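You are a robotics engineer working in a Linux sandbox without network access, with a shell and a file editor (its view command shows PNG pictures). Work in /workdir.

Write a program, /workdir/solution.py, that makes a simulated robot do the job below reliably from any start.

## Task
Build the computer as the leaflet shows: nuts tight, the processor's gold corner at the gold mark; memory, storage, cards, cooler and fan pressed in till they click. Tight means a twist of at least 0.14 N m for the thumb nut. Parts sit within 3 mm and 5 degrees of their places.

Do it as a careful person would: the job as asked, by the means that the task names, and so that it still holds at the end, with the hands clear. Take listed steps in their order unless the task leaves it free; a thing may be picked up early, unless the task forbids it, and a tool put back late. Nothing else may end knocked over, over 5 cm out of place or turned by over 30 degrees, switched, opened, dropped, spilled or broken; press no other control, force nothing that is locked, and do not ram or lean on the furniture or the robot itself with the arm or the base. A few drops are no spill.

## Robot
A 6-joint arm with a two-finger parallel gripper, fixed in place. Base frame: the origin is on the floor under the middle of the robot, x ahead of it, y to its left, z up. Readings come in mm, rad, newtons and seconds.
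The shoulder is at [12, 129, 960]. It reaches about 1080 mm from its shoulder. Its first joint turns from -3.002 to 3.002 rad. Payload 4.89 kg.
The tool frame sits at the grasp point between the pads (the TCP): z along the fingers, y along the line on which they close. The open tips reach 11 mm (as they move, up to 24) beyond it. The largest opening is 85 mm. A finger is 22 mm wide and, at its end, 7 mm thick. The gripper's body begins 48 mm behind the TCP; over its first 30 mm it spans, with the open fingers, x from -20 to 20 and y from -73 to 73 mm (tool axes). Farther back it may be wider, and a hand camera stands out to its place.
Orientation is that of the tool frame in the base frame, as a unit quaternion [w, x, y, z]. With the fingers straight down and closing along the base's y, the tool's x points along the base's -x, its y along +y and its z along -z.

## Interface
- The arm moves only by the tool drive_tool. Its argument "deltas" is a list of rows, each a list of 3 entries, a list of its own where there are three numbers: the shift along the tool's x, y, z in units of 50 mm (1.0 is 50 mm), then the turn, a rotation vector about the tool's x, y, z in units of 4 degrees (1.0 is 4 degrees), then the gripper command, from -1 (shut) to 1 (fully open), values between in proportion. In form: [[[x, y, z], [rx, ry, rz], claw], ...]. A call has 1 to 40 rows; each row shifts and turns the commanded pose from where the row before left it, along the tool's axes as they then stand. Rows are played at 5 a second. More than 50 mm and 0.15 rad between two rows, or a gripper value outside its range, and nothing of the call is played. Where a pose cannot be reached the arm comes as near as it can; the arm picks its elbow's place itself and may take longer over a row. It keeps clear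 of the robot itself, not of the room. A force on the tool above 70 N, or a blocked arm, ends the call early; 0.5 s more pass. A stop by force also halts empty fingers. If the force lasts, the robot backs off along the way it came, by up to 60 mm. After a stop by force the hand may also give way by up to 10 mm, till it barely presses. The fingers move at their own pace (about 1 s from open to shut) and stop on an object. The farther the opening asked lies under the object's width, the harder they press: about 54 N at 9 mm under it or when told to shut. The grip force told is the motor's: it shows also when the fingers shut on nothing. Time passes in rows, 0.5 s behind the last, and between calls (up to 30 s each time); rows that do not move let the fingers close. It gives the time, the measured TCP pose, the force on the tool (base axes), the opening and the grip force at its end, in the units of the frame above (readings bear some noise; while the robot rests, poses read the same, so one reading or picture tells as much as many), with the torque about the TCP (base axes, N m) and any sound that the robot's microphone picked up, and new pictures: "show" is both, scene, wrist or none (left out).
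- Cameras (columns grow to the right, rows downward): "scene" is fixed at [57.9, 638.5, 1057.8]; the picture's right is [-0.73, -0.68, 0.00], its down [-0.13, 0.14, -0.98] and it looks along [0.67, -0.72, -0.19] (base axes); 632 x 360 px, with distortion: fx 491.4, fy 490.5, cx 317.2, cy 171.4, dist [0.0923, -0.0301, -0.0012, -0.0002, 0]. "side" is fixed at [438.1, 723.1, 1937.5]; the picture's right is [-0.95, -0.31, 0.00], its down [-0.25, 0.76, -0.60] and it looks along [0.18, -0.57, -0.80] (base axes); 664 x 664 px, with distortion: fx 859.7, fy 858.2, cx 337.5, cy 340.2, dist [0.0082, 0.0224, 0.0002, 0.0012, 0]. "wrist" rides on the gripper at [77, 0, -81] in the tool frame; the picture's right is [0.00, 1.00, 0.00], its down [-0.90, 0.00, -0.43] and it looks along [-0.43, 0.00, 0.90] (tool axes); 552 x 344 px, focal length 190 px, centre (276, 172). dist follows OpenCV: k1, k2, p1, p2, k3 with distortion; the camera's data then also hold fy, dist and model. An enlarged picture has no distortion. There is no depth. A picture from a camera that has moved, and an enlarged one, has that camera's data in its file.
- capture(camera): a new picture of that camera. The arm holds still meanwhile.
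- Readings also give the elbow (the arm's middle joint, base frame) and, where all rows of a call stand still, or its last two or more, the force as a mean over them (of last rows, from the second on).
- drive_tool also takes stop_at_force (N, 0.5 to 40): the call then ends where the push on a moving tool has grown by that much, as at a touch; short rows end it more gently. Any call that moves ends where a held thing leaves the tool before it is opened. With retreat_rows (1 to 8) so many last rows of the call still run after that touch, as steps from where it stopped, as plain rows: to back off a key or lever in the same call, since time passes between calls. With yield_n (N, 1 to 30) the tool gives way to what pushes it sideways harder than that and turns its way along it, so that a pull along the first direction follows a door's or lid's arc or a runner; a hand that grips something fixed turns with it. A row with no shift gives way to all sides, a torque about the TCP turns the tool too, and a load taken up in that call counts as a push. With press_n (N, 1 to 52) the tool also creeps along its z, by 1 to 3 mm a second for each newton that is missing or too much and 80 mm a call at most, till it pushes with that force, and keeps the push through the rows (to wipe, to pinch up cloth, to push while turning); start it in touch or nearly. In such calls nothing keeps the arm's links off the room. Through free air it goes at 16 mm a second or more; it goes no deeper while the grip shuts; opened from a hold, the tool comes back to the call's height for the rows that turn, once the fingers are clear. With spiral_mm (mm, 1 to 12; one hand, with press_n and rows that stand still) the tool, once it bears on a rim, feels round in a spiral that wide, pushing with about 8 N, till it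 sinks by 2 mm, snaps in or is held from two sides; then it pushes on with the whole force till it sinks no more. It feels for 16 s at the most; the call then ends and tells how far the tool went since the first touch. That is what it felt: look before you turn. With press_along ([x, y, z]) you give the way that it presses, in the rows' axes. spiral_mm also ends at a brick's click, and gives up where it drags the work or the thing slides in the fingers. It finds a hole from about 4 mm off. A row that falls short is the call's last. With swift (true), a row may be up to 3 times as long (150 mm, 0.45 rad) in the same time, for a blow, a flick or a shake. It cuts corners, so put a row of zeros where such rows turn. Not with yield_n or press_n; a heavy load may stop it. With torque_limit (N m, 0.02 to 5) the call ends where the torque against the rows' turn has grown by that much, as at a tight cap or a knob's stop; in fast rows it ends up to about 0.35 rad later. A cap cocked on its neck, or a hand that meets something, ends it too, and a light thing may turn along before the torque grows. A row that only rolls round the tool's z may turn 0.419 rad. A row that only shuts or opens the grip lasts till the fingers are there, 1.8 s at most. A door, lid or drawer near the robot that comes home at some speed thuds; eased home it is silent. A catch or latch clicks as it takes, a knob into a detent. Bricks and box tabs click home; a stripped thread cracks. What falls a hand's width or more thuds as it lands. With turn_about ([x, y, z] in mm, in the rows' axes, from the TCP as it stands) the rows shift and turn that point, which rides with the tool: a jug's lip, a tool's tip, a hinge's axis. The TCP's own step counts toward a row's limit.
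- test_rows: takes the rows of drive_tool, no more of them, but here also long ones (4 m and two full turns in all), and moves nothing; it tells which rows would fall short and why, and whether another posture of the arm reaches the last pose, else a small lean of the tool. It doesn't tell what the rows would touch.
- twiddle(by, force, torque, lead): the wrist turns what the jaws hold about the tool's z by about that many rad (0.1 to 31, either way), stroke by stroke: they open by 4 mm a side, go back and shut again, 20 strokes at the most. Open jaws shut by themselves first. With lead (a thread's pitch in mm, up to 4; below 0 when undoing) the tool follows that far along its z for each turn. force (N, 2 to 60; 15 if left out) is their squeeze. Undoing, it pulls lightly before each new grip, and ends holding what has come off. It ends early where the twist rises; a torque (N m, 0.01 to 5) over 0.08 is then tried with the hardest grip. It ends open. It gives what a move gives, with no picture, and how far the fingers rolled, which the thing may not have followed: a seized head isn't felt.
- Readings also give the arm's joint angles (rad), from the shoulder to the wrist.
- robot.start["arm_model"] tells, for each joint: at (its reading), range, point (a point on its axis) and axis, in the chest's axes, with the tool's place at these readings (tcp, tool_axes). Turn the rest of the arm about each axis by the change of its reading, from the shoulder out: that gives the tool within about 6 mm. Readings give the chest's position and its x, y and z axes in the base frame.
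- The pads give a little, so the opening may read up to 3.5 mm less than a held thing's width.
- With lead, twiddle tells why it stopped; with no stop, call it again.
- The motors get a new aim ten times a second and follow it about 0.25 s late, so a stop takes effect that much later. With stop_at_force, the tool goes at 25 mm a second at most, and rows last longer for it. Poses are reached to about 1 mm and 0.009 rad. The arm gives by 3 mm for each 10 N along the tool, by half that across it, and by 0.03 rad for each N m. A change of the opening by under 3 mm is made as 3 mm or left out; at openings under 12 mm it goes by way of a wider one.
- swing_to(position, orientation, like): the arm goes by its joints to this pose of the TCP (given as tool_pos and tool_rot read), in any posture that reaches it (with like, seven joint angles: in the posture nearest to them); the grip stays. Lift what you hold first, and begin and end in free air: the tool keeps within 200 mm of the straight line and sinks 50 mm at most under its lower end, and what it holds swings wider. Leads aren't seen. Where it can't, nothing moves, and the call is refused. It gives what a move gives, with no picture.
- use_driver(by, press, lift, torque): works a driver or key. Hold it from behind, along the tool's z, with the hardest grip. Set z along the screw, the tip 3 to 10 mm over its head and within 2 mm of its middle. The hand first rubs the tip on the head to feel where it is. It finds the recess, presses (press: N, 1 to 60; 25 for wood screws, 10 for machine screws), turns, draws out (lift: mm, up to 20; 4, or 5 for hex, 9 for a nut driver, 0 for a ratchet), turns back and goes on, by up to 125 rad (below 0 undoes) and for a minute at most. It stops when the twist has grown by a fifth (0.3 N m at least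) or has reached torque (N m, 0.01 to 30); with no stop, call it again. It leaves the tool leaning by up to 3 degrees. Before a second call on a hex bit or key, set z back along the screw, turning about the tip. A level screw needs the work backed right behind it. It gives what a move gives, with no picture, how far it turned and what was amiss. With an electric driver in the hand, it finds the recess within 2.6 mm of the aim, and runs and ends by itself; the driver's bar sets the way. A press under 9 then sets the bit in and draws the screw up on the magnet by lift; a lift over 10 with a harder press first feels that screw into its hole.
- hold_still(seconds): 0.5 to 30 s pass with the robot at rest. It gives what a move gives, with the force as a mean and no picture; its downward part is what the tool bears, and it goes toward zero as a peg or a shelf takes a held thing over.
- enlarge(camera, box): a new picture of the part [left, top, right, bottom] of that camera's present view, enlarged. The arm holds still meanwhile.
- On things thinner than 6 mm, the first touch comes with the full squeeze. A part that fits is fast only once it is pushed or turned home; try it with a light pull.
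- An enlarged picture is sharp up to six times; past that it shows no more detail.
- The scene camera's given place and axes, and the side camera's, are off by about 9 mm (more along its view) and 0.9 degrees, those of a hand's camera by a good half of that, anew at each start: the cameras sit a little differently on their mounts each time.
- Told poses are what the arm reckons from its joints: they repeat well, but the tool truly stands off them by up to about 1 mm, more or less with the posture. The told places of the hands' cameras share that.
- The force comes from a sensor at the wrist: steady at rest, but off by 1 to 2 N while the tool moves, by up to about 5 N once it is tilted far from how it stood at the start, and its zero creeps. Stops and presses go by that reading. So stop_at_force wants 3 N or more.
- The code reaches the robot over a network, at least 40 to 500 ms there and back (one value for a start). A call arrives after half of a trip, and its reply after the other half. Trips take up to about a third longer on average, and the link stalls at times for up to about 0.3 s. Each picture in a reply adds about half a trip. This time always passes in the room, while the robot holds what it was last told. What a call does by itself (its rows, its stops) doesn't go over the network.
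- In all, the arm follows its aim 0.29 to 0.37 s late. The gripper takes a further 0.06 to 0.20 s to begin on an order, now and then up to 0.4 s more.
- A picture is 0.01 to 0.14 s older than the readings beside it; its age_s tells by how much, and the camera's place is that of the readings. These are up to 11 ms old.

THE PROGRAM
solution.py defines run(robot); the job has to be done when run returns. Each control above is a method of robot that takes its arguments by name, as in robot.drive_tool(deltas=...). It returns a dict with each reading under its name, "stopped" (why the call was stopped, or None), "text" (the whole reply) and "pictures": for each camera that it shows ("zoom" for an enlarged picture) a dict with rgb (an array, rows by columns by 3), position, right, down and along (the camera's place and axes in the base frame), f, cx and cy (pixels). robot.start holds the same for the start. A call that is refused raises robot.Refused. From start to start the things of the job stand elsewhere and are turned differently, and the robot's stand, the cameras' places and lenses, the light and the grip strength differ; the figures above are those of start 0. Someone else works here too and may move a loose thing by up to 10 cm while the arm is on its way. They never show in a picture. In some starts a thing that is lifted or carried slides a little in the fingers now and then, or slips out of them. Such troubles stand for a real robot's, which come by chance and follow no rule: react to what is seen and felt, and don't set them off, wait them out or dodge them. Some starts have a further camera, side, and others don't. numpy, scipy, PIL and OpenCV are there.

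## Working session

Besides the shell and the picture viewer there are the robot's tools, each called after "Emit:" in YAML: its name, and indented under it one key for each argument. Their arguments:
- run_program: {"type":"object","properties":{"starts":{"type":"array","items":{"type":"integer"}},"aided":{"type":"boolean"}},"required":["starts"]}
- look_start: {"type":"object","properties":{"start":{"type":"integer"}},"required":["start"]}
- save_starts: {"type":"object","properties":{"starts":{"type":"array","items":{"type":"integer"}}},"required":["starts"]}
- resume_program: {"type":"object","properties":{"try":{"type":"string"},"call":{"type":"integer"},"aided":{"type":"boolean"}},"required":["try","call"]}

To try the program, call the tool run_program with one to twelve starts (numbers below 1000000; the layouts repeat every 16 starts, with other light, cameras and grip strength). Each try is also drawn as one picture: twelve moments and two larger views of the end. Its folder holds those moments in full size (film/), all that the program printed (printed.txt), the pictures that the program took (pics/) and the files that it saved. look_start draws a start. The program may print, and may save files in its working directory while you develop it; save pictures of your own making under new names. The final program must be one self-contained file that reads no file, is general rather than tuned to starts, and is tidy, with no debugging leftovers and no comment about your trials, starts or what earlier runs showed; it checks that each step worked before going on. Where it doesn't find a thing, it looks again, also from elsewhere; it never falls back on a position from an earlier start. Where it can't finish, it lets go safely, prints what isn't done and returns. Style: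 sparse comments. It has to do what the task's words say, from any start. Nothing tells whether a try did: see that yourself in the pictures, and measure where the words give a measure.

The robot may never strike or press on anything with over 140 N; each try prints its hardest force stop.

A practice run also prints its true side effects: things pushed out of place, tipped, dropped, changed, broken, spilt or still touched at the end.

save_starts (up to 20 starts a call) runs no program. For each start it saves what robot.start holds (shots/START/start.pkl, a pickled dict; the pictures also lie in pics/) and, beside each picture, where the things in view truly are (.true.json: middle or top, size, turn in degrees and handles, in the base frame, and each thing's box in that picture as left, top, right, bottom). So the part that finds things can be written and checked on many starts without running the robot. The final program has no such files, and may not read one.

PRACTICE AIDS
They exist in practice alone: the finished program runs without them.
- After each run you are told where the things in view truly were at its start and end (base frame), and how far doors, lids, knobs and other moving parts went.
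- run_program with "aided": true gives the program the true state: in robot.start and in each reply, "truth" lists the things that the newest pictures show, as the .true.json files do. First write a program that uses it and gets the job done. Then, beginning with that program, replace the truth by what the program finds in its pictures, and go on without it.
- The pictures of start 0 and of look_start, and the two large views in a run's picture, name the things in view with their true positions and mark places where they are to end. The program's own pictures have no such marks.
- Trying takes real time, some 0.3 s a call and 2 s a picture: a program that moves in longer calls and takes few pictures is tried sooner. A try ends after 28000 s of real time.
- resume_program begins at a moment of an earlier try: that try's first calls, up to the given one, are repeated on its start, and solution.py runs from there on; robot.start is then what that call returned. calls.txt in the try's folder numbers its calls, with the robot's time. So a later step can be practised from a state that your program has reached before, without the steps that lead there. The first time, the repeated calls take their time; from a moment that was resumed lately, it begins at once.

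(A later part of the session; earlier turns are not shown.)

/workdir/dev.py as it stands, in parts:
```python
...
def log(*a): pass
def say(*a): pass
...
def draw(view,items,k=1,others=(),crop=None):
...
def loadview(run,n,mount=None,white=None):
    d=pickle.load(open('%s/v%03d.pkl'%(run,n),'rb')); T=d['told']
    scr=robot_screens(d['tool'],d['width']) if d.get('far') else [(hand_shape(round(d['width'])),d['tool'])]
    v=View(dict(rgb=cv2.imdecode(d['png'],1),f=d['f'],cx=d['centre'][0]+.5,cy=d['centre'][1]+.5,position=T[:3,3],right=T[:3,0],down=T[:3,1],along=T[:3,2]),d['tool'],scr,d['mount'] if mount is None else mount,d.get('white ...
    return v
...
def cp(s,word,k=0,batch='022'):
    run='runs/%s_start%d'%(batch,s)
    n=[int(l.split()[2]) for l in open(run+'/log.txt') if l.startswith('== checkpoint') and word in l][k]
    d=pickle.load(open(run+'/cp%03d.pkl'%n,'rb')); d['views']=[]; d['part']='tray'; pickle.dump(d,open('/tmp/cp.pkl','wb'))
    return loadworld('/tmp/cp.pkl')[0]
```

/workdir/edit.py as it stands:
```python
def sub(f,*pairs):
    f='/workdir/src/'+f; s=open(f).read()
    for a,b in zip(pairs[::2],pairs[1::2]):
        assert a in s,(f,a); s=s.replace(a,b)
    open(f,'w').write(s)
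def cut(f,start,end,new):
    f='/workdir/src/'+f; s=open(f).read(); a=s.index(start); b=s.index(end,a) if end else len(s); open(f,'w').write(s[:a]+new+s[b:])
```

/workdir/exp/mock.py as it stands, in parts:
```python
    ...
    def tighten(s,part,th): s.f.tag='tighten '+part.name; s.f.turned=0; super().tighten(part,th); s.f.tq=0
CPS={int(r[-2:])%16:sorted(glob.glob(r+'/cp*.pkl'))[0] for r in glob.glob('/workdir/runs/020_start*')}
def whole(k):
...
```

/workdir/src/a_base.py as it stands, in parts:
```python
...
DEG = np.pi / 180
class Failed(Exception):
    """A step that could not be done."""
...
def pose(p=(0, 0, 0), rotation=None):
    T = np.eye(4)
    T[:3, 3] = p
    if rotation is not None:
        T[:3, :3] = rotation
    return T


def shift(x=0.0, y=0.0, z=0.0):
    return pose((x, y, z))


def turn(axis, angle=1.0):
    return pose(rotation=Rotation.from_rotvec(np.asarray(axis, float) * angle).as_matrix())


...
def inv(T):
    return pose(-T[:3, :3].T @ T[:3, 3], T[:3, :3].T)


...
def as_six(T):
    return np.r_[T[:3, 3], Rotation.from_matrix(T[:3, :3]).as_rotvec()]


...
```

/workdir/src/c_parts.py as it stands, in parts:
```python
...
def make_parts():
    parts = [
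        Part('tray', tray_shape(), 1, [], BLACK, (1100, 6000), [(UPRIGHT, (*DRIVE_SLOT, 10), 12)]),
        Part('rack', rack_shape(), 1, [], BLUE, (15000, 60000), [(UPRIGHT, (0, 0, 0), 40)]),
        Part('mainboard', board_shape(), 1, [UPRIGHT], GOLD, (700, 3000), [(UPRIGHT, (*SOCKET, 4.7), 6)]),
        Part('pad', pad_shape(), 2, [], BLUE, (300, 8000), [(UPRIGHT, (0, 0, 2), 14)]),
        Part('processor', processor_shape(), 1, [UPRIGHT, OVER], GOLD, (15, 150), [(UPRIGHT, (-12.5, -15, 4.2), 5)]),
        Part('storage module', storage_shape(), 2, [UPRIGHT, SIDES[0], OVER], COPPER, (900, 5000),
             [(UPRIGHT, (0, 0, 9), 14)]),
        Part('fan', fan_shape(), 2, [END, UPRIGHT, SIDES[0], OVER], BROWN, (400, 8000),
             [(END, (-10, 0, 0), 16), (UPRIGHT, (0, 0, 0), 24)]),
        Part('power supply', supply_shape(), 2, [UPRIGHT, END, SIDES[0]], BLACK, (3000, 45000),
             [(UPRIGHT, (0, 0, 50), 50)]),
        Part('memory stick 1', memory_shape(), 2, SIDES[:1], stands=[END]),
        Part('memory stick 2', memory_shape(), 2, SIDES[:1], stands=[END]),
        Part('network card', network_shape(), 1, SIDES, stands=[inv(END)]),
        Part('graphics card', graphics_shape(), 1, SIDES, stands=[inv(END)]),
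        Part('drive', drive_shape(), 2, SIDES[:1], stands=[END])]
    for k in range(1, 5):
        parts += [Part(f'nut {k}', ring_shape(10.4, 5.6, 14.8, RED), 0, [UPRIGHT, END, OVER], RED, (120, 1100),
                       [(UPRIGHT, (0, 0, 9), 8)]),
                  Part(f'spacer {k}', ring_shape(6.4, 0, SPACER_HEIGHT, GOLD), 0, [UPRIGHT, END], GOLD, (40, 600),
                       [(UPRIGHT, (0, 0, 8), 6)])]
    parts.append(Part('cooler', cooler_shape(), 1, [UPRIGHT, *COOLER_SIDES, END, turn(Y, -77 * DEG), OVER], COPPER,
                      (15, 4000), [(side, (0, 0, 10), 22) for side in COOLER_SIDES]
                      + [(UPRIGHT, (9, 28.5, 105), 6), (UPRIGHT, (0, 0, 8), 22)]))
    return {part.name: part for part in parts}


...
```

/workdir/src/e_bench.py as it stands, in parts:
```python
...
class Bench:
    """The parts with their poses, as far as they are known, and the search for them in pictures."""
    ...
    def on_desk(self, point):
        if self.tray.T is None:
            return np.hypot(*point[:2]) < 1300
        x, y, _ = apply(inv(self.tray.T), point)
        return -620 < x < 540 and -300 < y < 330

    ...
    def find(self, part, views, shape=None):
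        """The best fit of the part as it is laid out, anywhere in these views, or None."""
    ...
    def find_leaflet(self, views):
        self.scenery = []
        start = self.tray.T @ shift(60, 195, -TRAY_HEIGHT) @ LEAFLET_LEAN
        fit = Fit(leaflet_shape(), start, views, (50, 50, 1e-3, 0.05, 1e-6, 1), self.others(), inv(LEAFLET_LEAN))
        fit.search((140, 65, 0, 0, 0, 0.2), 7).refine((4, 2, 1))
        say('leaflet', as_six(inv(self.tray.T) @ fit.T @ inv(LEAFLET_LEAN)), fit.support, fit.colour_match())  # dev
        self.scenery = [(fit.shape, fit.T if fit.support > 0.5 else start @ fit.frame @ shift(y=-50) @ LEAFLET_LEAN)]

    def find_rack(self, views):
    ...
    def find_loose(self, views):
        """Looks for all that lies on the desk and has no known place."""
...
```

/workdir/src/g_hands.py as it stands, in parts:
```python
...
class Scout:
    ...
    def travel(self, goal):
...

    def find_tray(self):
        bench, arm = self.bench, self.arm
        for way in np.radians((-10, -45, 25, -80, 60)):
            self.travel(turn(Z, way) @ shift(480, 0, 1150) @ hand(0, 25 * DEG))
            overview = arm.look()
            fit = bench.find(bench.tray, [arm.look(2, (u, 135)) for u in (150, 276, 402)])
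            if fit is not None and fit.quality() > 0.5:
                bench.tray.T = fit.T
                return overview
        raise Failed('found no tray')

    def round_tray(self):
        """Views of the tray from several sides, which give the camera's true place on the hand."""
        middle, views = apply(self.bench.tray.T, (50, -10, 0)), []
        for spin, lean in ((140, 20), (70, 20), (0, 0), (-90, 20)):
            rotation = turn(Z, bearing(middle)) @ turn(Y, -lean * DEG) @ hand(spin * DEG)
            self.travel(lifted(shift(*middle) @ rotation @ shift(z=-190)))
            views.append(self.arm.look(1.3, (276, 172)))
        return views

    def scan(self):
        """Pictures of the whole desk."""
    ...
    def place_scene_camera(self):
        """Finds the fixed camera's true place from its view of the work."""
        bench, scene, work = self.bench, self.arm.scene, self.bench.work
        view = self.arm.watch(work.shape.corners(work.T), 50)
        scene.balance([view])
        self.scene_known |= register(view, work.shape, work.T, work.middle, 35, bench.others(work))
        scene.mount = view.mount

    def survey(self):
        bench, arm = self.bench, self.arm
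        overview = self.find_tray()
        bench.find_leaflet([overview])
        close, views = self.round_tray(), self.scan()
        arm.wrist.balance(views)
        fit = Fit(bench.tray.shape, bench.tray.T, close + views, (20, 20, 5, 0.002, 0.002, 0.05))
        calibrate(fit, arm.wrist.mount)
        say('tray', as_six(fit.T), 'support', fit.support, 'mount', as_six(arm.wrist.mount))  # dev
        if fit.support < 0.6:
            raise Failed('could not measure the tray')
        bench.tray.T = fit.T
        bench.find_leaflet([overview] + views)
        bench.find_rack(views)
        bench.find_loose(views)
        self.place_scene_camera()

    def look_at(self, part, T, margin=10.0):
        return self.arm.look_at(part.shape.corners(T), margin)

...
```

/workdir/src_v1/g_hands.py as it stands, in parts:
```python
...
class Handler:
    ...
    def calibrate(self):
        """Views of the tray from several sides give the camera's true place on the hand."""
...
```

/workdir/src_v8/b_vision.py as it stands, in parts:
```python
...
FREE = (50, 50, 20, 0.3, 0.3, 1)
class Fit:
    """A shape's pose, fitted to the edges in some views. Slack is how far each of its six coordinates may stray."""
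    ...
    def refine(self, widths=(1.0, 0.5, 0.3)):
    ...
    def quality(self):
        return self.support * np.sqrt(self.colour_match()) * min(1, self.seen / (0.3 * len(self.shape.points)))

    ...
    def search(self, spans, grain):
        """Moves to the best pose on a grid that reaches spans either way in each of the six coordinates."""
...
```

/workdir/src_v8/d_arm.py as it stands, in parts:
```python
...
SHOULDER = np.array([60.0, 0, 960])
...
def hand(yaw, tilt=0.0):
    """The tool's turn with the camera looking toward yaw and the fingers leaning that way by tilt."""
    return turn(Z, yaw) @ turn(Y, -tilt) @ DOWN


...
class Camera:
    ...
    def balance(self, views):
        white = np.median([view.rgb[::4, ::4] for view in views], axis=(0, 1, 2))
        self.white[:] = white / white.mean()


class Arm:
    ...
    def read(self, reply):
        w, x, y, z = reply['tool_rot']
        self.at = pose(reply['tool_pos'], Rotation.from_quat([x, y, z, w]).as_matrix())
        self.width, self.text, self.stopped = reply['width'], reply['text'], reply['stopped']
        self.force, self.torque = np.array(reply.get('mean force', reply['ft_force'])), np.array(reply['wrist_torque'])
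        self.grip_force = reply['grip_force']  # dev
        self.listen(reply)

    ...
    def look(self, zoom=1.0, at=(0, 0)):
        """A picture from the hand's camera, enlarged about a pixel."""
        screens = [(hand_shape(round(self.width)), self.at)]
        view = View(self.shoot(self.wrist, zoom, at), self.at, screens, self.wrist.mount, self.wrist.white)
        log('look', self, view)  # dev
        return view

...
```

View /tmp/a.png

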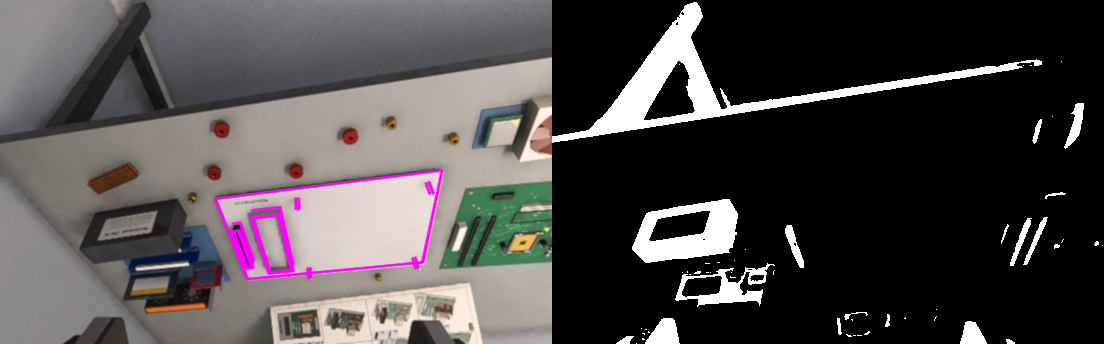

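```bash
cd /workdir && cp -r src src_v9 && python3 - <<'E'
from edit import *
sub('c_parts.py',"BLACK, (1100, 6000)","BLACK, (400, 6000)")
sub('e_bench.py',"return np.hypot(*point[:2]) < 1300","return np.hypot(*(point - SHOULDER)[:2]) < 1050")
cut('g_hands.py','    def find_tray(self):','    def round_tray(self):','''    def find_tray(self, way):
        """Looks for the tray in that direction; returns a wide view of the bench if it is there."""
        bench, arm = self.bench, self.arm
        bench.tray.T, bench.scenery, arm.wrist.mount[:] = None, [], np.eye(4)
        self.travel(turn(Z, way) @ shift(480, 0, 1150) @ hand(0, 25 * DEG))
        overview = arm.look()
        fit = bench.find(bench.tray, [arm.look(2, (u, 135)) for u in (150, 276, 402)])
        if fit is None or fit.quality() < 0.5:
            return None
        bench.tray.T = fit.T
        return overview

''')
cut('g_hands.py','    def survey(self):','    def look_at(self, part, T','''    def measure_tray(self, overview):
        """Fits the tray and the camera's mount to views from all round; returns those of the desk if they agree."""
        bench, arm = self.bench, self.arm
        bench.find_leaflet([overview])
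        close, views = self.round_tray(), self.scan()
        arm.wrist.balance(views)
        fit = Fit(bench.tray.shape, bench.tray.T, close + views, (20, 20, 5, 0.002, 0.002, 0.05))
        calibrate(fit, arm.wrist.mount)
        say('tray', as_six(fit.T), 'support', fit.support, 'mount', as_six(arm.wrist.mount))  # dev
        if fit.support < 0.6:
            return None
        bench.tray.T = fit.T
        bench.find_leaflet([overview] + views)
        return views

    def survey(self):
        for way in np.radians((-10, -45, 25, -25, 5, -80, 60)):
            overview = self.find_tray(way)
            views = overview and self.measure_tray(overview)
            if views:
                self.bench.find_rack(views)
                self.bench.find_loose(views)
                return self.place_scene_camera()
        raise Failed('found no tray')

''')
E
cat > ft.py <<'E'
import dev
from dev import *
from multiprocessing import Pool
def one(run):
    out=[]
    dev.say=lambda *a: out.append(a)
    vs=[loadview(run,n) for n in (3,4,5)]
    b=Bench(); t=time.process_time(); f=b.find(b.tray,vs)
    l=[l for l in open(run+'/log.txt') if l.startswith('tray ')]
    true=np.array(l[0].split('[')[1].split(']')[0].split(),float)[:3] if l else np.zeros(3)
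    false=[a[-1] for a in out if np.linalg.norm(a[2]-f.T[:3,3])>30] if f else []
    return run, f and f.T[:3,3].round(), true.round(), f and round(f.quality(),2), max(false,default=0), round(time.process_time()-t,1)
runs=[r for r in sorted(glob.glob('runs/0*')) if all(os.path.exists(r+'/v%03d.pkl'%n) for n in (2,3,4,5)) and r>='runs/020']
for r in Pool(4).map(one,runs): print(*r)
E
nproc; python3 ft.py
```

```text
2
runs/020_start16 [825. -54. 750.] [822. -54. 750.] 0.73 0.43 7.0
runs/020_start17 [817. -50. 750.] [822. -54. 749.] 0.79 0.39 10.1
runs/020_start18 [ 872. -161.  750.] [ 873. -155.  750.] 0.89 0.43 10.4
runs/020_start19 [ 770. -151.  750.] [ 772. -156.  751.] 0.8 0.46 9.3
runs/020_start20 [860.  -6. 750.] [872.  -4. 750.] 0.82 0.32 5.0
runs/020_start21 [ 719. -103.  750.] [ 722. -105.  750.] 0.87 0.48 8.8
runs/020_start22 [921. -51. 750.] [922. -56. 748.] 0.78 0.38 6.9
runs/020_start24 [ 720. -166.  750.] [ 722. -154.  751.] 0.57 0.48 12.0
runs/020_start25 [ 810. -153.  750.] [ 821. -154.  751.] 0.77 0.36 3.7
runs/020_start28 None [ 506. -445.  750.] None 0 9.8
runs/020_start29 [ 861. -110.  750.] [ 871. -105.  750.] 0.89 0.34 2.8
runs/020_start30 [825. -59. 750.] [822. -55. 750.] 0.61 0.36 7.4
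runs/022_start32 [823. -48. 750.] [822. -55. 749.] 0.84 0.35 6.2
runs/022_start34 [ 865. -146.  750.] [ 873. -155.  750.] 0.7 0.36 3.5
runs/022_start36 [881.  -3. 750.] [872.  -5. 749.] 0.84 0.36 6.8
runs/022_start37 [ 716. -103.  750.] [ 722. -106.  750.] 0.83 0.51 8.4
runs/022_start38 [921. -60. 750.] [923. -56. 751.] 0.8 0.39 7.2
runs/022_start39 [725. -50. 750.] [722. -57. 750.] 0.76 0.49 9.7
runs/022_start41 [ 824. -165.  750.] [ 823. -155.  750.] 0.59 0.37 4.7
runs/022_start42 [720.  -8. 750.] [721.  -5. 749.] 0.81 0.49 11.1
runs/022_start43 [ 713. -163.  750.] [ 722. -155.  751.] 0.62 0.44 8.8
runs/022_start44 None [ 506. -444.  750.] None 0 9.0
runs/022_start45 [ 873. -104.  750.] [ 872. -105.  749.] 0.75 0.36 6.8
runs/022_start47 [ 716. -104.  750.] [ 721. -105.  750.] 0.84 0.53 7.2
runs/023_start48 [833. -57. 750.] [823. -57. 751.] 0.67 0.34 7.4
runs/023_start49 [820. -57. 750.] [821. -56. 750.] 0.82 0.45 7.2
runs/023_start51 [ 770. -165.  750.] [ 772. -156.  750.] 0.81 0.47 11.4
runs/023_start52 [878.  -9. 750.] [873.  -6. 750.] 0.82 0.34 6.4
runs/023_start53 [ 720. -110.  750.] [ 722. -104.  750.] 0.83 0.37 9.3
runs/023_start56 [ 721. -164.  750.] [ 723. -155.  750.] 0.62 0.54 9.1
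runs/023_start57 [ 830. -162.  750.] [ 822. -155.  750.] 0.87 0.42 4.6
runs/023_start58 [723.  -9. 750.] [722.  -6. 750.] 0.62 0.48 8.7
runs/023_start60 None [ 506. -444.  750.] None 0 8.3
runs/023_start61 [ 882. -106.  750.] [ 873. -104.  748.] 0.87 0.4 5.4
runs/023_start62 [829. -57. 750.] [823. -55. 749.] 0.86 0.41 7.1
runs/023_start63 [ 719. -112.  750.] [ 721. -105.  749.] 0.8 0.5 10.1
runs/024_start66 [ 874. -156.  750.] [ 872. -155.  749.] 0.81 0.31 7.5
runs/024_start68 [878.  -5. 750.] [872.  -5. 750.] 0.76 0.36 5.8
runs/024_start69 [ 718. -105.  750.] [ 723. -105.  751.] 0.79 0.47 9.8
runs/024_start70 [929. -58. 750.] [922. -57. 752.] 0.64 0.37 6.3
runs/024_start72 [ 714. -156.  750.] [ 722. -156.  750.] 0.86 0.46 10.5
runs/024_start75 [ 728. -158.  750.] [ 722. -154.  749.] 0.89 0.36 10.5
runs/024_start76 None [ 506. -443.  749.] None 0 8.4
runs/024_start77 [863. -95. 750.] [ 872. -104.  749.] 0.69 0.34 5.0
runs/024_start79 [ 720. -110.  750.] [ 722. -105.  750.] 0.86 0.47 7.4
runs/024_start82 [ 872. -157.  750.] [ 873. -155.  750.] 0.84 0.38 8.8
runs/024_start86 [929. -54. 750.] [921. -54. 749.] 0.73 0.38 5.6
runs/024_start93 [ 877. -101.  750.] [ 872. -106.  751.] 0.82 0.31 3.1
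runs/025_start102 [925. -58. 750.] [921. -54. 749.] 0.88 0.36 6.4
runs/025_start109 [866. -93. 750.] [ 872. -104.  750.] 0.76 0.36 3.6
runs/025_start114 [ 877. -161.  750.] [ 872. -154.  749.] 0.65 0.33 6.2
runs/025_start118 [910. -55. 750.] [922. -55. 750.] 0.78 0.33 3.8
runs/025_start130 [ 881. -147.  750.] [ 871. -156.  750.] 0.81 0.35 5.6
runs/025_start134 [924. -51. 750.] [921. -54. 749.] 0.75 0.36 6.5
runs/025_start146 [ 864. -158.  750.] [ 872. -155.  750.] 0.9 0.45 5.9
runs/025_start150 [912. -55. 750.] [922. -56. 750.] 0.73 0.38 3.3
runs/025_start166 [912. -46. 750.] [923. -55. 749.] 0.72 0.39 4.4
runs/025_start182 [925. -54. 750.] [921. -55. 751.] 0.85 0.37 3.8
runs/025_start198 [919. -49. 750.] [922. -56. 750.] 0.71 0.36 5.3
runs/025_start98 [ 881. -155.  750.] [ 873. -155.  751.] 0.63 0.32 6.4
runs/026_start208 [814. -56. 750.] [823. -56. 749.] 0.67 0.41 7.1
runs/026_start209 [822. -49. 750.] [822. -55. 750.] 0.83 0.48 8.7
runs/026_start210 [ 865. -148.  750.] [ 871. -155.  750.] 0.79 0.44 8.5
runs/026_start211 [ 771. -147.  750.] [ 772. -155.  750.] 0.81 0.38 10.3
runs/026_start212 [863.   2. 750.] [872.  -6. 749.] 0.78 0.42 7.2
runs/026_start213 [ 725. -102.  750.] [ 722. -105.  750.] 0.82 0.51 12.8
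runs/026_start214 [916. -56. 750.] [922. -55. 749.] 0.72 0.35 4.7
runs/026_start215 [718. -52. 750.] [721. -55. 750.] 0.72 0.49 7.4
runs/026_start216 [ 716. -154.  750.] [ 723. -156.  750.] 0.82 0.41 8.0
runs/026_start218 [719. -14. 750.] [722.  -6. 750.] 0.64 0.47 10.0
runs/026_start220 None [ 507. -444.  750.] None 0 7.2
runs/026_start221 [ 864. -105.  750.] [ 871. -104.  749.] 0.83 0.36 4.8
runs/027_start224 [813. -55. 750.] [822. -55. 750.] 0.85 0.46 9.4
runs/027_start226 [ 878. -154.  750.] [ 872. -155.  750.] 0.86 0.4 7.1
runs/027_start227 [ 777. -153.  750.] [ 773. -155.  750.] 0.8 0.43 9.2
runs/027_start228 [871. -10. 750.] [872.  -5. 750.] 0.8 0.36 6.0
runs/027_start229 [ 725. -103.  750.] [ 721. -104.  750.] 0.81 0.42 9.8
runs/027_start230 [917. -60. 750.] [922. -55. 750.] 0.85 0.42 4.7
runs/027_start232 [ 724. -157.  750.] [ 721. -156.  750.] 0.89 0.43 9.6
runs/027_start233 [ 811. -159.  750.] [ 822. -156.  751.] 0.88 0.32 4.5
runs/027_start234 [719.  -8. 750.] [721.  -4. 750.] 0.81 0.44 8.5
runs/027_start236 None [ 507. -443.  750.] None 0 7.6
runs/027_start237 [ 875. -101.  750.] [ 871. -106.  750.] 0.86 0.35 2.2
runs/027_start238 [824. -56. 750.] [823. -56. 750.] 0.64 0.41 7.3
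runs/030_start240 [822. -53. 750.] [821. -55. 750.] 0.75 0.41 9.0
runs/030_start241 [828. -56. 750.] [822. -55. 750.] 0.66 0.41 10.9
runs/030_start242 [ 871. -152.  750.] [ 873. -155.  750.] 0.85 0.38 3.8
runs/030_start243 [ 775. -162.  750.] [ 772. -154.  749.] 0.75 0.44 9.0
runs/030_start244 [879.  -7. 750.] [1204.   23.  748.] 0.63 0.43 7.1
runs/030_start245 [ 716. -105.  750.] [ 721. -106.  749.] 0.72 0.42 10.4
runs/030_start246 [920. -53. 750.] [922. -56. 750.] 0.79 0.39 4.6
runs/030_start249 [ 819. -146.  750.] [ 822. -156.  749.] 0.81 0.35 6.1
runs/030_start250 [723.  -7. 750.] [722.  -5. 749.] 0.85 0.51 8.9
runs/030_start252 None [ 508. -443.  749.] None 0 6.0
runs/030_start253 [ 871. -107.  750.] [ 873. -104.  749.] 0.62 0.38 5.9
runs/030_start255 [ 720. -105.  750.] [ 723. -106.  751.] 0.75 0.46 12.0
```

```bash
cd /workdir && python3 - <<'E'
from edit import *
sub('g_hands.py',"if fit is None or fit.quality() < 0.5:\n            return None","if fit is None or fit.quality() < 0.55:\n            return None")
E
grep -n "def find_tray" -A14 src/g_hands.py; cat lg.sh; grep -n "touch_down\|START\|PLAN\|MISHAP\|DISLODGE\|FORCED" runs/030_start253/log.txt | cut -c1-170 | tail -40
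```

```text
95:    def find_tray(self, way):
96-        """Looks for the tray in that direction; returns a wide view of the bench if it is there."""
97-        bench, arm = self.bench, self.arm
98-        bench.tray.T, bench.scenery, arm.wrist.mount[:] = None, [], np.eye(4)
99-        self.travel(turn(Z, way) @ shift(480, 0, 1150) @ hand(0, 25 * DEG))
100-        overview = arm.look()
101-        fit = bench.find(bench.tray, [arm.look(2, (u, 135)) for u in (150, 276, 402)])
102-        if fit is None or fit.quality() < 0.55:
103-            return None
104-        bench.tray.T = fit.T
105-        return overview
106-
107-    def round_tray(self):
108-        """Views of the tray from several sides, which give the camera's true place on the hand."""
109-        middle, views = apply(self.bench.tray.T, (50, -10, 0)), []
#!/bin/bash
# lg.sh RUNDIR [width]
grep -vE "cand|view|route|^found|^follow|^blades|^confirm (nut|spa|cool|fan|pad|proc|stor|pow)|w 8[45]\.. g 0" runs/$1/log.txt | sed -E 's/np.float64//g; s/ e \[[^]]*\] \[[^]]*\]//; s/ M \[[^]]*\]//; s/\{.stop_at_force.: ([^}]*)\}/sf\1/; s/stopped in row/row/; s/  +/ /g' | cut -c1-${2:-130}
150:START mainboard
151:PLAN mainboard (([-97, 4, 20], [0.0, 0.0, -1.0], 'x'), 0, 0.0, '') 0.5 True
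190:START memory stick 1
191:PLAN memory stick 1 (([0, 0, 30], [0.0, 0.0, -1.0], 'y'), 0, 0.0, '') 0.7 True
232:START memory stick 2
233:PLAN memory stick 2 (([0, 0, 30], [0.3, 0.0, -1.0], 'y'), 0, 0.0, '') 7.4 True
251:FORCED DROP memory stick 2 [ 881. -442.  873.]
254:MISHAP memory stick 2 Lost('forced')
308:PLAN memory stick 2 None inf True
309:DISLODGE 0 None [-40.  -0.   0.]
335:PLAN memory stick 2 None inf True
336:DISLODGE 0 (([-51, -6, 17], [0.3, 0.9, 0.2], 'z'), np.float64(35.9), np.float64(6.5)) None
402:PLAN memory stick 2 (([0, -12, 18], [0.5, 0.9, 0.0], 'z'), 0, 0.0, '') 16.4 False
412:touch_down True 1.6
426:PLAN memory stick 2 (([0, 12, 18], [-0.5, -0.9, -0.0], 'z'), 0, 0.0, '') 16.4 False
501:PLAN memory stick 2 (([0, -12, 18], [-0.5, 0.9, 0.0], 'z'), 0, 0.0, '') 17.3 False
511:touch_down True 2.0
521:PLAN memory stick 2 (([0, 12, 18], [0.5, -0.9, 0.0], 'z'), 0, 0.0, '') 17.3 False
531:touch_down True 2.1
541:PLAN memory stick 2 (([0, -12, 18], [-0.5, 0.9, 0.0], 'z'), 0, 0.0, '') 17.4 False
551:touch_down True 2.7
559:PLAN memory stick 2 (([0, 12, 18], [0.5, -0.9, 0.0], 'z'), 0, 0.0, '') 17.4 False
569:touch_down True 2.3
579:MISHAP memory stick 2 Failed('it could not be gripped')
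589:PLAN memory stick 2 (([30, -12, 18], [-0.5, 0.9, 0.0], 'z'), 0, 0.0, '') 18.8 False
599:touch_down True 1.7
609:PLAN memory stick 2 (([-30, 12, 18], [0.5, -0.9, 0.0], 'z'), 0, 0.0, '') 18.8 False
619:touch_down True 1.7
629:PLAN memory stick 2 (([30, 12, 18], [0.7, -0.7, 0.0], 'z'), 0, 0.0, '') 18.8 False
639:touch_down True 2.5
647:PLAN memory stick 2 (([-30, -12, 18], [-0.7, 0.7, 0.0], 'z'), 0, 0.0, '') 18.8 False
657:touch_down True 2.2
667:PLAN memory stick 2 (([30, -12, 18], [-0.5, 0.9, 0.0], 'z'), 0, 0.0, '') 18.8 False
677:touch_down True 2.2
687:PLAN memory stick 2 (([-30, 12, 18], [0.5, -0.9, 0.0], 'z'), 0, 0.0, '') 18.8 False
```

```bash
cd /workdir && sed -n 395,445p runs/030_start253/log.txt | grep -v "cand\|^follow" | cut -c1-210; sed -n 495,535p runs/030_start253/log.txt | grep -v "cand\|^follow" | cut -c1-210
```

```text
confirm processor [-0.39 -0.52  0.    0.    0.    0.  ] sup 0.89 q 0.75 969
confirm fan [-0.17 -0.51  0.   -0.    0.    0.01] sup 0.70 q 0.60 830
blades [0.69 0.16 0.26 0.43]
confirm memory stick 2 [-0.21  0.25 -0.13  0.   -0.    0.  ] sup 0.92 q 0.75 1648
confirm spacer 1 [ 0.46 -0.46 -0.   -0.    0.   -0.  ] sup 0.86 q 0.82 217
confirm spacer 3 [ 0.48  0.71  0.    0.   -0.    0.  ] sup 0.84 q 0.74 123
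confirm spacer 4 [ 0.21 -0.29 -0.   -0.    0.    0.  ] sup 0.87 q 0.81 218
PLAN memory stick 2 (([0, -12, 18], [0.5, 0.9, 0.0], 'z'), 0, 0.0, '') 16.4 False
route 125 0 13.0
  #131 468.4 n29 at [860.  137.  809.5] e [-0.1 -0.5 -0.2] [-3  1 -4] F [-0.8 -0.3  0.9] M [ 0.07 -0.11  0.  ] w 44.7 g 0  
  view 132 f 361 
confirm memory stick 2 [-0.86 -0.55 -1.27  0.    0.    0.  ] sup 0.93 q 0.84 559
  #133 471.2 n6 at [853.2 128.7 790.4] e [-0.2 -0.1 -0.8] [-3  1 -5] F [-0.7 -0.8  0.7] M [ 0.14 -0.09 -0.02] w 44.7 g 0 {'stop_at_force': 5} 
  view 134 f 317 
confirm memory stick 2 [-0.02  0.06  0.3   0.    0.    0.  ] sup 0.96 q 0.87 557
  #135 474.1 n6 at [846.3 118.8 770.7] e [-0.1 -0.2 -0.1] [-4  1 -6] F [-0.4 -0.4  1. ] M [ 0.09 -0.07 -0.04] w 44.7 g 0 {'stop_at_force': 5} 
  #136 476.2 n7 at [845.  116.6 765.3] e [0.3 0.1 4.6] [-4  1 -7] F [-0.2 -0.3  1.2] M [ 0.07 -0.05 -0.04] w 44.7 g 0 {'stop_at_force': 3} stopped in row 7: touch
touch_down True 1.6
  #137 478.4 n2 at [845.6 116.6 767.6] e [0.9 0.1 2.2] [-5  0 -5] F [-0.1 -0.4  6. ] M [ 0.12  0.   -0.04] w 28.3 g 67  
  #138 480.6 n2 at [845.5 116.6 767.6] e [0.8 0.1 2.2] [-4  1 -7] F [-0.4 -0.3  1. ] M [ 0.05 -0.09 -0.03] w 44.7 g 0  
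  #139 482.1 n2 at [856.2 133.2 799.5] e [-0.1  0.3 -0.5] [-3 -4 -6] F [-0.4 -0.8  0.7] M [ 0.13 -0.06 -0.04] w 44.7 g 0  
route 125 0 13.0
  #140 486.1 n15 at [820.5 106.  969.5] e [ 0.6 -0.4  0.6] [ 4  6 -3] F [-0.   0.4 -0.1] M [-0.01 -0.01 -0.03] w 84.8 g 0  
  view 141 f 317 
confirm pad [-0.12  0.34  0.   -0.   -0.   -0.  ] sup 1.00 q 0.91 123
confirm processor [ 0.    0.72  0.   -0.    0.   -0.01] sup 0.94 q 0.88 218
confirm memory stick 2 [-3.07  1.2  -0.37 -0.   -0.    0.01] sup 0.94 q 0.93 567
confirm spacer 3 [-0.18 -0.45 -0.    0.   -0.    0.  ] sup 0.81 q 0.75 109
confirm spacer 4 [-0.51  0.12 -0.   -0.    0.   -0.  ] sup 0.96 q 0.91 67
PLAN memory stick 2 (([0, 12, 18], [-0.5, -0.9, -0.0], 'z'), 0, 0.0, '') 16.4 False
route 125 0 13.0
  #142 496.2 n15 at [863.4 147.1 826.3] e [ 0.7  0.1 -0.4] [0 2 3] F [-0.8 -0.5  1.1] M [ 0.09 -0.12  0.  ] w 44.7 g 0  
  view 143 f 403 
confirm memory stick 2 [-0.37 -0.06 -0.94  0.    0.    0.  ] sup 0.96 q 0.87 558
  #144 499.9 n10 at [850.7 130.6 792. ] e [-0.   0.1  0.9] [-2  1  1] F [-0.4 -0.5  0.8] M [ 0.09 -0.05 -0.03] w 44.7 g 0 {'stop_at_force': 5} 
  view 145 f 321 
confirm memory stick 2 [-2.57  1.41  0.05 -0.   -0.    0.01] sup 0.06 q 0.01 387
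   else memory stick 2 [ 2.93 -1.61  0.2   0.01  0.01 -0.02] sup 0.10 q 0.02 732
   else memory stick 2 [-13.04  24.65  -0.02   0.     0.    -0.03] sup 0.09 q 0.04 357
  #146 502.2 n2 at [862.4 147.5 825.9] e [0.1 0.5 0.2] [-2  1  1] F [-0.5 -1.   0.8] M [ 0.16 -0.08 -0.04] w 44.7 g 0  
route 125 0 13.0
  #147 506.2 n15 at [816.9 108.  970.2] e [0.1 0.4 1.3] [-2  4  3] F [-0.1  0.2 -0.2] M [-0.03 -0.01 -0.03] w 84.8 g 0  
  view 148 f 318 
confirm pad [ 0.22 -0.01  0.   -0.   -0.   -0.  ] sup 1.00 q 0.94 130
confirm processor [ 0.22  0.04  0.   -0.    0.    0.01] sup 0.94 q 0.88 229
confirm memory stick 2 [ 0.11  0.91  0.01  0.   -0.    0.  ] sup 0.01 q 0.00 567
   else memory stick 2 [ 0.3   0.65  0.07  0.   -0.   -0.  ] sup 0.01 q 0.00 567
   else fan [ 0.34  0.5   0.    0.    0.   -0.01] sup 0.67 q 0.57 800
blades [0.68 0.16 0.27 0.44]
confirm memory stick 2 [-0.12  0.36 -1.05  0.   -0.   -0.  ] sup 0.94 q 0.90 1835
confirm spacer 1 [-0.03  0.16 -0.   -0.    0.    0.  ] sup 0.87 q 0.81 217
confirm spacer 3 [-0.14 -0.08  0.    0.   -0.   -0.  ] sup 0.78 q 0.70 130
confirm spacer 4 [ 0.2  -0.05 -0.   -0.    0.    0.  ] sup 0.88 q 0.82 218
PLAN memory stick 2 (([0, -12, 18], [-0.5, 0.9, 0.0], 'z'), 0, 0.0, '') 17.3 False
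route 125 0 7.8
  #161 582.1 n28 at [905.7  41.9 848.4] e [ 0.5 -0.1  0.4] [ 1 -4 -1] F [ 0.1  0.  -0.4] M [0.06 0.02 0.02] w 44.7 g 0  
  view 162 f 569 
confirm memory stick 2 [-0.08 -0.36  0.83  0.    0.    0.  ] sup 0.93 q 0.92 581
  #163 586.5 n14 at [916.9  72.  793.1] e [ 0.7 -0.2  0.5] [ 1 -4 -3] F [ 0.4  0.3 -0.8] M [0.04 0.02 0.01] w 44.7 g 0 {'stop_at_force': 5} 
  view 164 f 433 
confirm memory stick 2 [-0.32 -0.   -0.49  0.    0.   -0.  ] sup 0.93 q 0.84 408
  #165 589.3 n6 at [920.2  83.2 772.2] e [ 0.3 -0.3  0.9] [ 0 -5 -2] F [ 0.2 -0.4 -0.8] M [ 0.14 -0.01  0.01] w 44.7 g 0 {'stop_at_force': 5} 
  #166 591.4 n7 at [921.5  85.9 766.2] e [ 0.6 -0.4  5. ] [ 0 -5 -2] F [ 0.2  0.2 -0.3] M [0.09 0.01 0.01] w 44.7 g 0 {'stop_at_force': 3} stopped in row 6: touch
touch_down True 2.0
  #167 593.4 n2 at [921.9  85.3 768.6] e [ 1.  -1.   2.5] [ 2 -8 -3] F [ 0.8 -0.8  2.3] M [0.13 0.02 0.02] w 28.3 g 67  
  #168 595.6 n2 at [921.8  85.2 768.6] e [ 0.9 -1.1  2.5] [ 1 -6 -2] F [ 0.4 -0.  -1. ] M [0.06 0.03 0.01] w 44.5 g 0  
  #169 597.0 n2 at [914.6  67.2 801.1] e [ 0.4 -0.2  0.4] [ 1 -6 -2] F [ 0.   0.3 -1. ] M [ 0.04 -0.03 -0.01] w 44.5 g 0  
route 125 0 13.0
  #170 601.0 n15 at [902.3  88.8 968.7] e [ 0.6 -0.  -0.2] [-2  6  1] F [ 0.  -0.  -0.1] M [-0.04  0.05 -0.01] w 85.3 g 0  
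  view 171 f 317 
confirm memory stick 2 [-2.1   0.46 -0.7  -0.   -0.   -0.02] sup 0.99 q 0.97 567
PLAN memory stick 2 (([0, 12, 18], [0.5, -0.9, 0.0], 'z'), 0, 0.0, '') 17.3 False
route 125 0 13.0
  #172 611.6 n14 at [902.2  43.  846.9] e [ 0.2  0.1 -0.4] [-1 -1  2] F [ 0.4 -0.3 -0.6] M [0.09 0.05 0.02] w 43.7 g 0  
  view 173 f 569 
confirm memory stick 2 [0.25 0.51 0.74 0.   0.   0.  ] sup 0.92 q 0.91 500
  #174 616.1 n14 at [914.1  74.2 791.7] e [ 0.1  0.4 -0.1] [0 1 2] F [ 0.2  0.1 -0.8] M [0.07 0.01 0.01] w 43.7 g 0 {'stop_at_force': 5} 
  view 175 f 431 
confirm memory stick 2 [-0.17  0.02  0.25  0.    0.   -0.  ] sup 0.92 q 0.83 414
  #176 619.0 n6 at [918.8  86.  771.2] e [ 0.7  1.  -0.1] [-1  1  3] F [ 0.6  0.  -0.4] M [0.03 0.05 0.04] w 43.7 g 0 {'stop_at_force': 5} 
  #177 620.9 n7 at [919.7  88.3 766.3] e [0.5 0.5 5.1] [-2 -2  2] F [0.1 0.3 0. ] M [-0.03  0.01  0.  ] w 43.7 g 0 {'stop_at_force': 3} stopped in row 5: touch
touch_down True 2.1
  #178 623.1 n2 at [920.   87.7 768.7] e [ 0.8 -0.1  2.4] [ 0 -1  3] F [ 0.1 -0.2  3.1] M [0.04 0.1  0.01] w 28.3 g 67  
  #179 625.3 n2 at [920.   87.6 768.7] e [ 0.8 -0.2  2.4] [ 0 -1  3] F [ 0.3  0.2 -0.5] M [0.03 0.01 0.01] w 44.5 g 0  
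  #180 626.7 n2 at [912.4  69.7 801.4] e [0.4 0.6 0.5] [-1 -3  2] F [ 0.2  0.4 -0.7] M [ 0.03  0.02 -0.01] w 44.5 g 0  
route 125 0 13.0
```

```bash
cd /workdir && python3 - <<'E'
import glob,re
for r in sorted(glob.glob('runs/030*')+glob.glob('runs/027*')+glob.glob('runs/026*')):
    L=open(r+'/log.txt').read().split('\n'); plan=''
    for i,l in enumerate(L):
        if l.startswith(('PLAN','DISLODGE')): plan=l
        if l.startswith('touch_down') and 'processor' not in plan:
            z0=float(L[i-1].split('at [')[1].split(']')[0].split()[2]); n=L[i+1]
            z1=float(n.split('at [')[1].split(']')[0].split()[2]); F=n.split('F [')[1].split(']')[0].split()[2]
            print(r[5:],re.sub(r'np.float64|PLAN |, 0, 0.0.*','',plan)[:70].ljust(70),l[11:],z0,z1,'F',F,n.split(' w ')[1][:10])
E
```

```text
026_start220 fan (([-5, 0, -18], [0.3, 0.0, 1.0], 'y')                              False -3.5 860.1 860.5 F 0.8 80.0 g 59 
027_start224 network card (([-2, 9, 29], [-0.5, -0.9, -0.0], 'z')                   True -1.5 768.8 770.6 F 4.8 58.0 g 49 
027_start229 memory stick 1 (([0, -10, 18], [0.7, 0.7, 0.0], 'z')                   False -2.9 765.7 765.8 F 1.4 35.8 g 56 
027_start232 memory stick 2 (([-30, 9, 18], [0.5, -0.9, 0.0], 'z')                  True -1.9 770.5 771.0 F 0.6 36.4 g 61 
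027_start232 network card (([-2, 9, 29], [-0.9, -0.5, -0.0], 'z')                   True 5.4 779.2 814.4 F -0.4 64.0 g 0  
027_start232 network card (([-2, 9, 29], [-0.9, -0.5, -0.0], 'z')                   True 5.2 779.0 814.9 F -0.9 64.0 g 0  
027_start232 network card (([-2, 9, 29], [-1.0, -0.3, -0.0], 'z')                   True 6.5 776.9 805.6 F 0.2 64.0 g 0  
027_start232 network card (([-2, 9, 29], [-0.7, -0.7, -0.0], 'z')                   True 5.7 779.9 818.8 F -0.4 64.0 g 0  
027_start232 network card (([-2, 9, 29], [-0.7, -0.7, -0.0], 'z')                   True 6.4 779.5 818.0 F -0.5 64.0 g 0  
027_start232 network card (([-2, 9, 29], [-0.5, -0.9, -0.0], 'z')                   True 4.6 777.5 817.3 F -1.2 64.0 g 0  
027_start233 memory stick 2 (([0, 10, 18], [0.7, -0.7, 0.0], 'z')                   True 0.8 773.6 773.8 F 0.3 36.0 g 60 
027_start233 graphics card (([0, -3, 34], [0.5, -0.9, 0.0], 'z')                    False -4.1 777.5 777.8 F 0.7 68.8 g 57 
027_start233 graphics card (([0, -2, 34], [-0.7, -0.7, -0.0], 'z')                  True 0.2 758.7 760.4 F 2.8 68.8 g 58 
027_start234 network card (([-2, 9, 29], [-0.5, -0.9, -0.0], 'z')                   True -0.3 765.5 767.0 F 3.5 57.9 g 66 
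027_start234 drive (([0, -10, 35], [0.7, 0.7, 0.0], 'z')                            True 0.1 771.3 773.5 F 3.9 70.1 g 66 
027_start237 network card (([-2, 8, 29], [-0.3, -1.0, -0.0], 'z')                   True 2.4 769.5 769.7 F 0.4 58.0 g 62 
027_start238 network card (([-2, -12, 39], [0.0, 1.0, 0.0], 'z')                    True 0.8 782.1 782.8 F 0.6 28.0 g 60 
027_start238 network card (([-2, -14, 39], [-0.7, 0.7, 0.0], 'z')                   True 1.7 766.3 766.9 F 0.8 28.0 g 60 
030_start240 network card (([-2, -16, 39], [0.7, 0.7, 0.0], 'z')                    True -0.8 774.5 774.8 F 1.8 28.1 g 56 
030_start240 network card (([-2, -16, 39], [-0.7, 0.7, 0.0], 'z')                   True -0.7 765.5 766.4 F 4.1 28.1 g 56 
030_start241 memory stick 2 (([0, -12, 18], [-0.7, 0.7, 0.0], 'z')                  True 0.8 763.6 764.4 F 0.8 36.0 g 55 
030_start241 memory stick 2 (([0, -12, 18], [-0.7, 0.7, 0.0], 'z')                  True -0.4 763.0 763.5 F 1.1 36.0 g 56 
030_start241 memory stick 2 (([0, -12, 18], [-0.7, 0.7, 0.0], 'z')                  True 0.3 762.3 762.9 F 2.2 36.0 g 53 
030_start241 network card (([-2, 9, 29], [0.3, -1.0, 0.0], 'z')                     False -3.2 764.0 764.3 F 0.1 58.0 g 53 
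030_start242 memory stick 2 (([0, -12, 18], [-0.7, 0.7, 0.0], 'z')                  True 2.7 770.0 796.9 F 1.7 44.9 g 0  
030_start242 memory stick 2 (([0, 12, 18], [0.7, -0.7, 0.0], 'z')                   True 2.6 769.9 796.6 F 0.8 44.9 g 0  
030_start242 memory stick 2 (([0, -12, 18], [-0.5, 0.9, 0.0], 'z')                  True 2.4 771.1 772.2 F 4.1 28.1 g 71 
030_start242 memory stick 2 (([0, 12, 18], [0.5, -0.9, 0.0], 'z')                   True 1.8 770.9 772.4 F 4. 28.3 g 70 
030_start242 memory stick 2 (([0, -12, 18], [-0.5, 0.9, 0.0], 'z')                  True 2.7 771.1 804.6 F 1.1 43.9 g 0  
030_start242 memory stick 2 (([0, 12, 18], [0.5, -0.9, 0.0], 'z')                   True 2.9 771.2 803.7 F 1.4 44.9 g 0  Traceback (most recent call last):
  File "<stdin>", line 8, in <module>
IndexError: list index out of range
```

```bash
cd /workdir && ls runs/030_start253/cp*.pkl | tr '\n' ' '; grep -n "checkpoint" runs/030_start253/log.txt | tail -3; python3 - <<'E'
from dev import *
b=cp(253,'mishap',1,'030'); p=b.bench.parts['memory stick 2']; print(p.T.round(2))
ims=[]
for n in (162,164,173,175):
    v=loadview('runs/030_start253',n)
    f=Fit(p.shape,p.T,[v],FREE,frame=inv(pose(rotation=p.T[:3,:3]))).search((8,8,0,0,0,.05),1).refine()
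    print(f.support,as_six(f.T))
    ims.append(draw(v,[(p.shape,f.T)] if n in(164,175) else [],1))
print([i.shape for i in ims])
Image.fromarray(np.vstack([np.hstack([cv2.resize(i,(640,400)) for i in ims[k:k+2]]) for k in (0,2)])).save('/tmp/a.png')
E
```

```text
runs/030_start253/cp026.pkl runs/030_start253/cp033.pkl runs/030_start253/cp047.pkl runs/030_start253/cp056.pkl runs/030_start253/cp069.pkl runs/030_start253/cp077.pkl runs/030_start253/cp081.pkl runs/030_start253/cp202.pkl 247:== checkpoint 77 taken memory stick 2 cpu 55
255:== checkpoint 81 mishap memory stick 2 cpu 56
580:== checkpoint 202 mishap memory stick 2 cpu 237
[[  0.48   0.06   0.88 901.26]
 [  0.88  -0.03  -0.48 104.99]
 [ -0.     1.    -0.07 742.2 ]
 [  0.     0.     0.     1.  ]]
0.8725125245063937 [907.01 101.48 745.42   1.51   0.93   0.82]
0.8811926444571193 [906.63 100.95 745.93   1.54   0.94   0.81]
0.8826622887337865 [905.23 102.92 744.82   1.5    0.9    0.81]
0.892794676398004 [905.16 102.67 745.79   1.54   0.92   0.79]
[(344, 552, 3), (344, 552, 3), (344, 552, 3), (344, 552, 3)]
```

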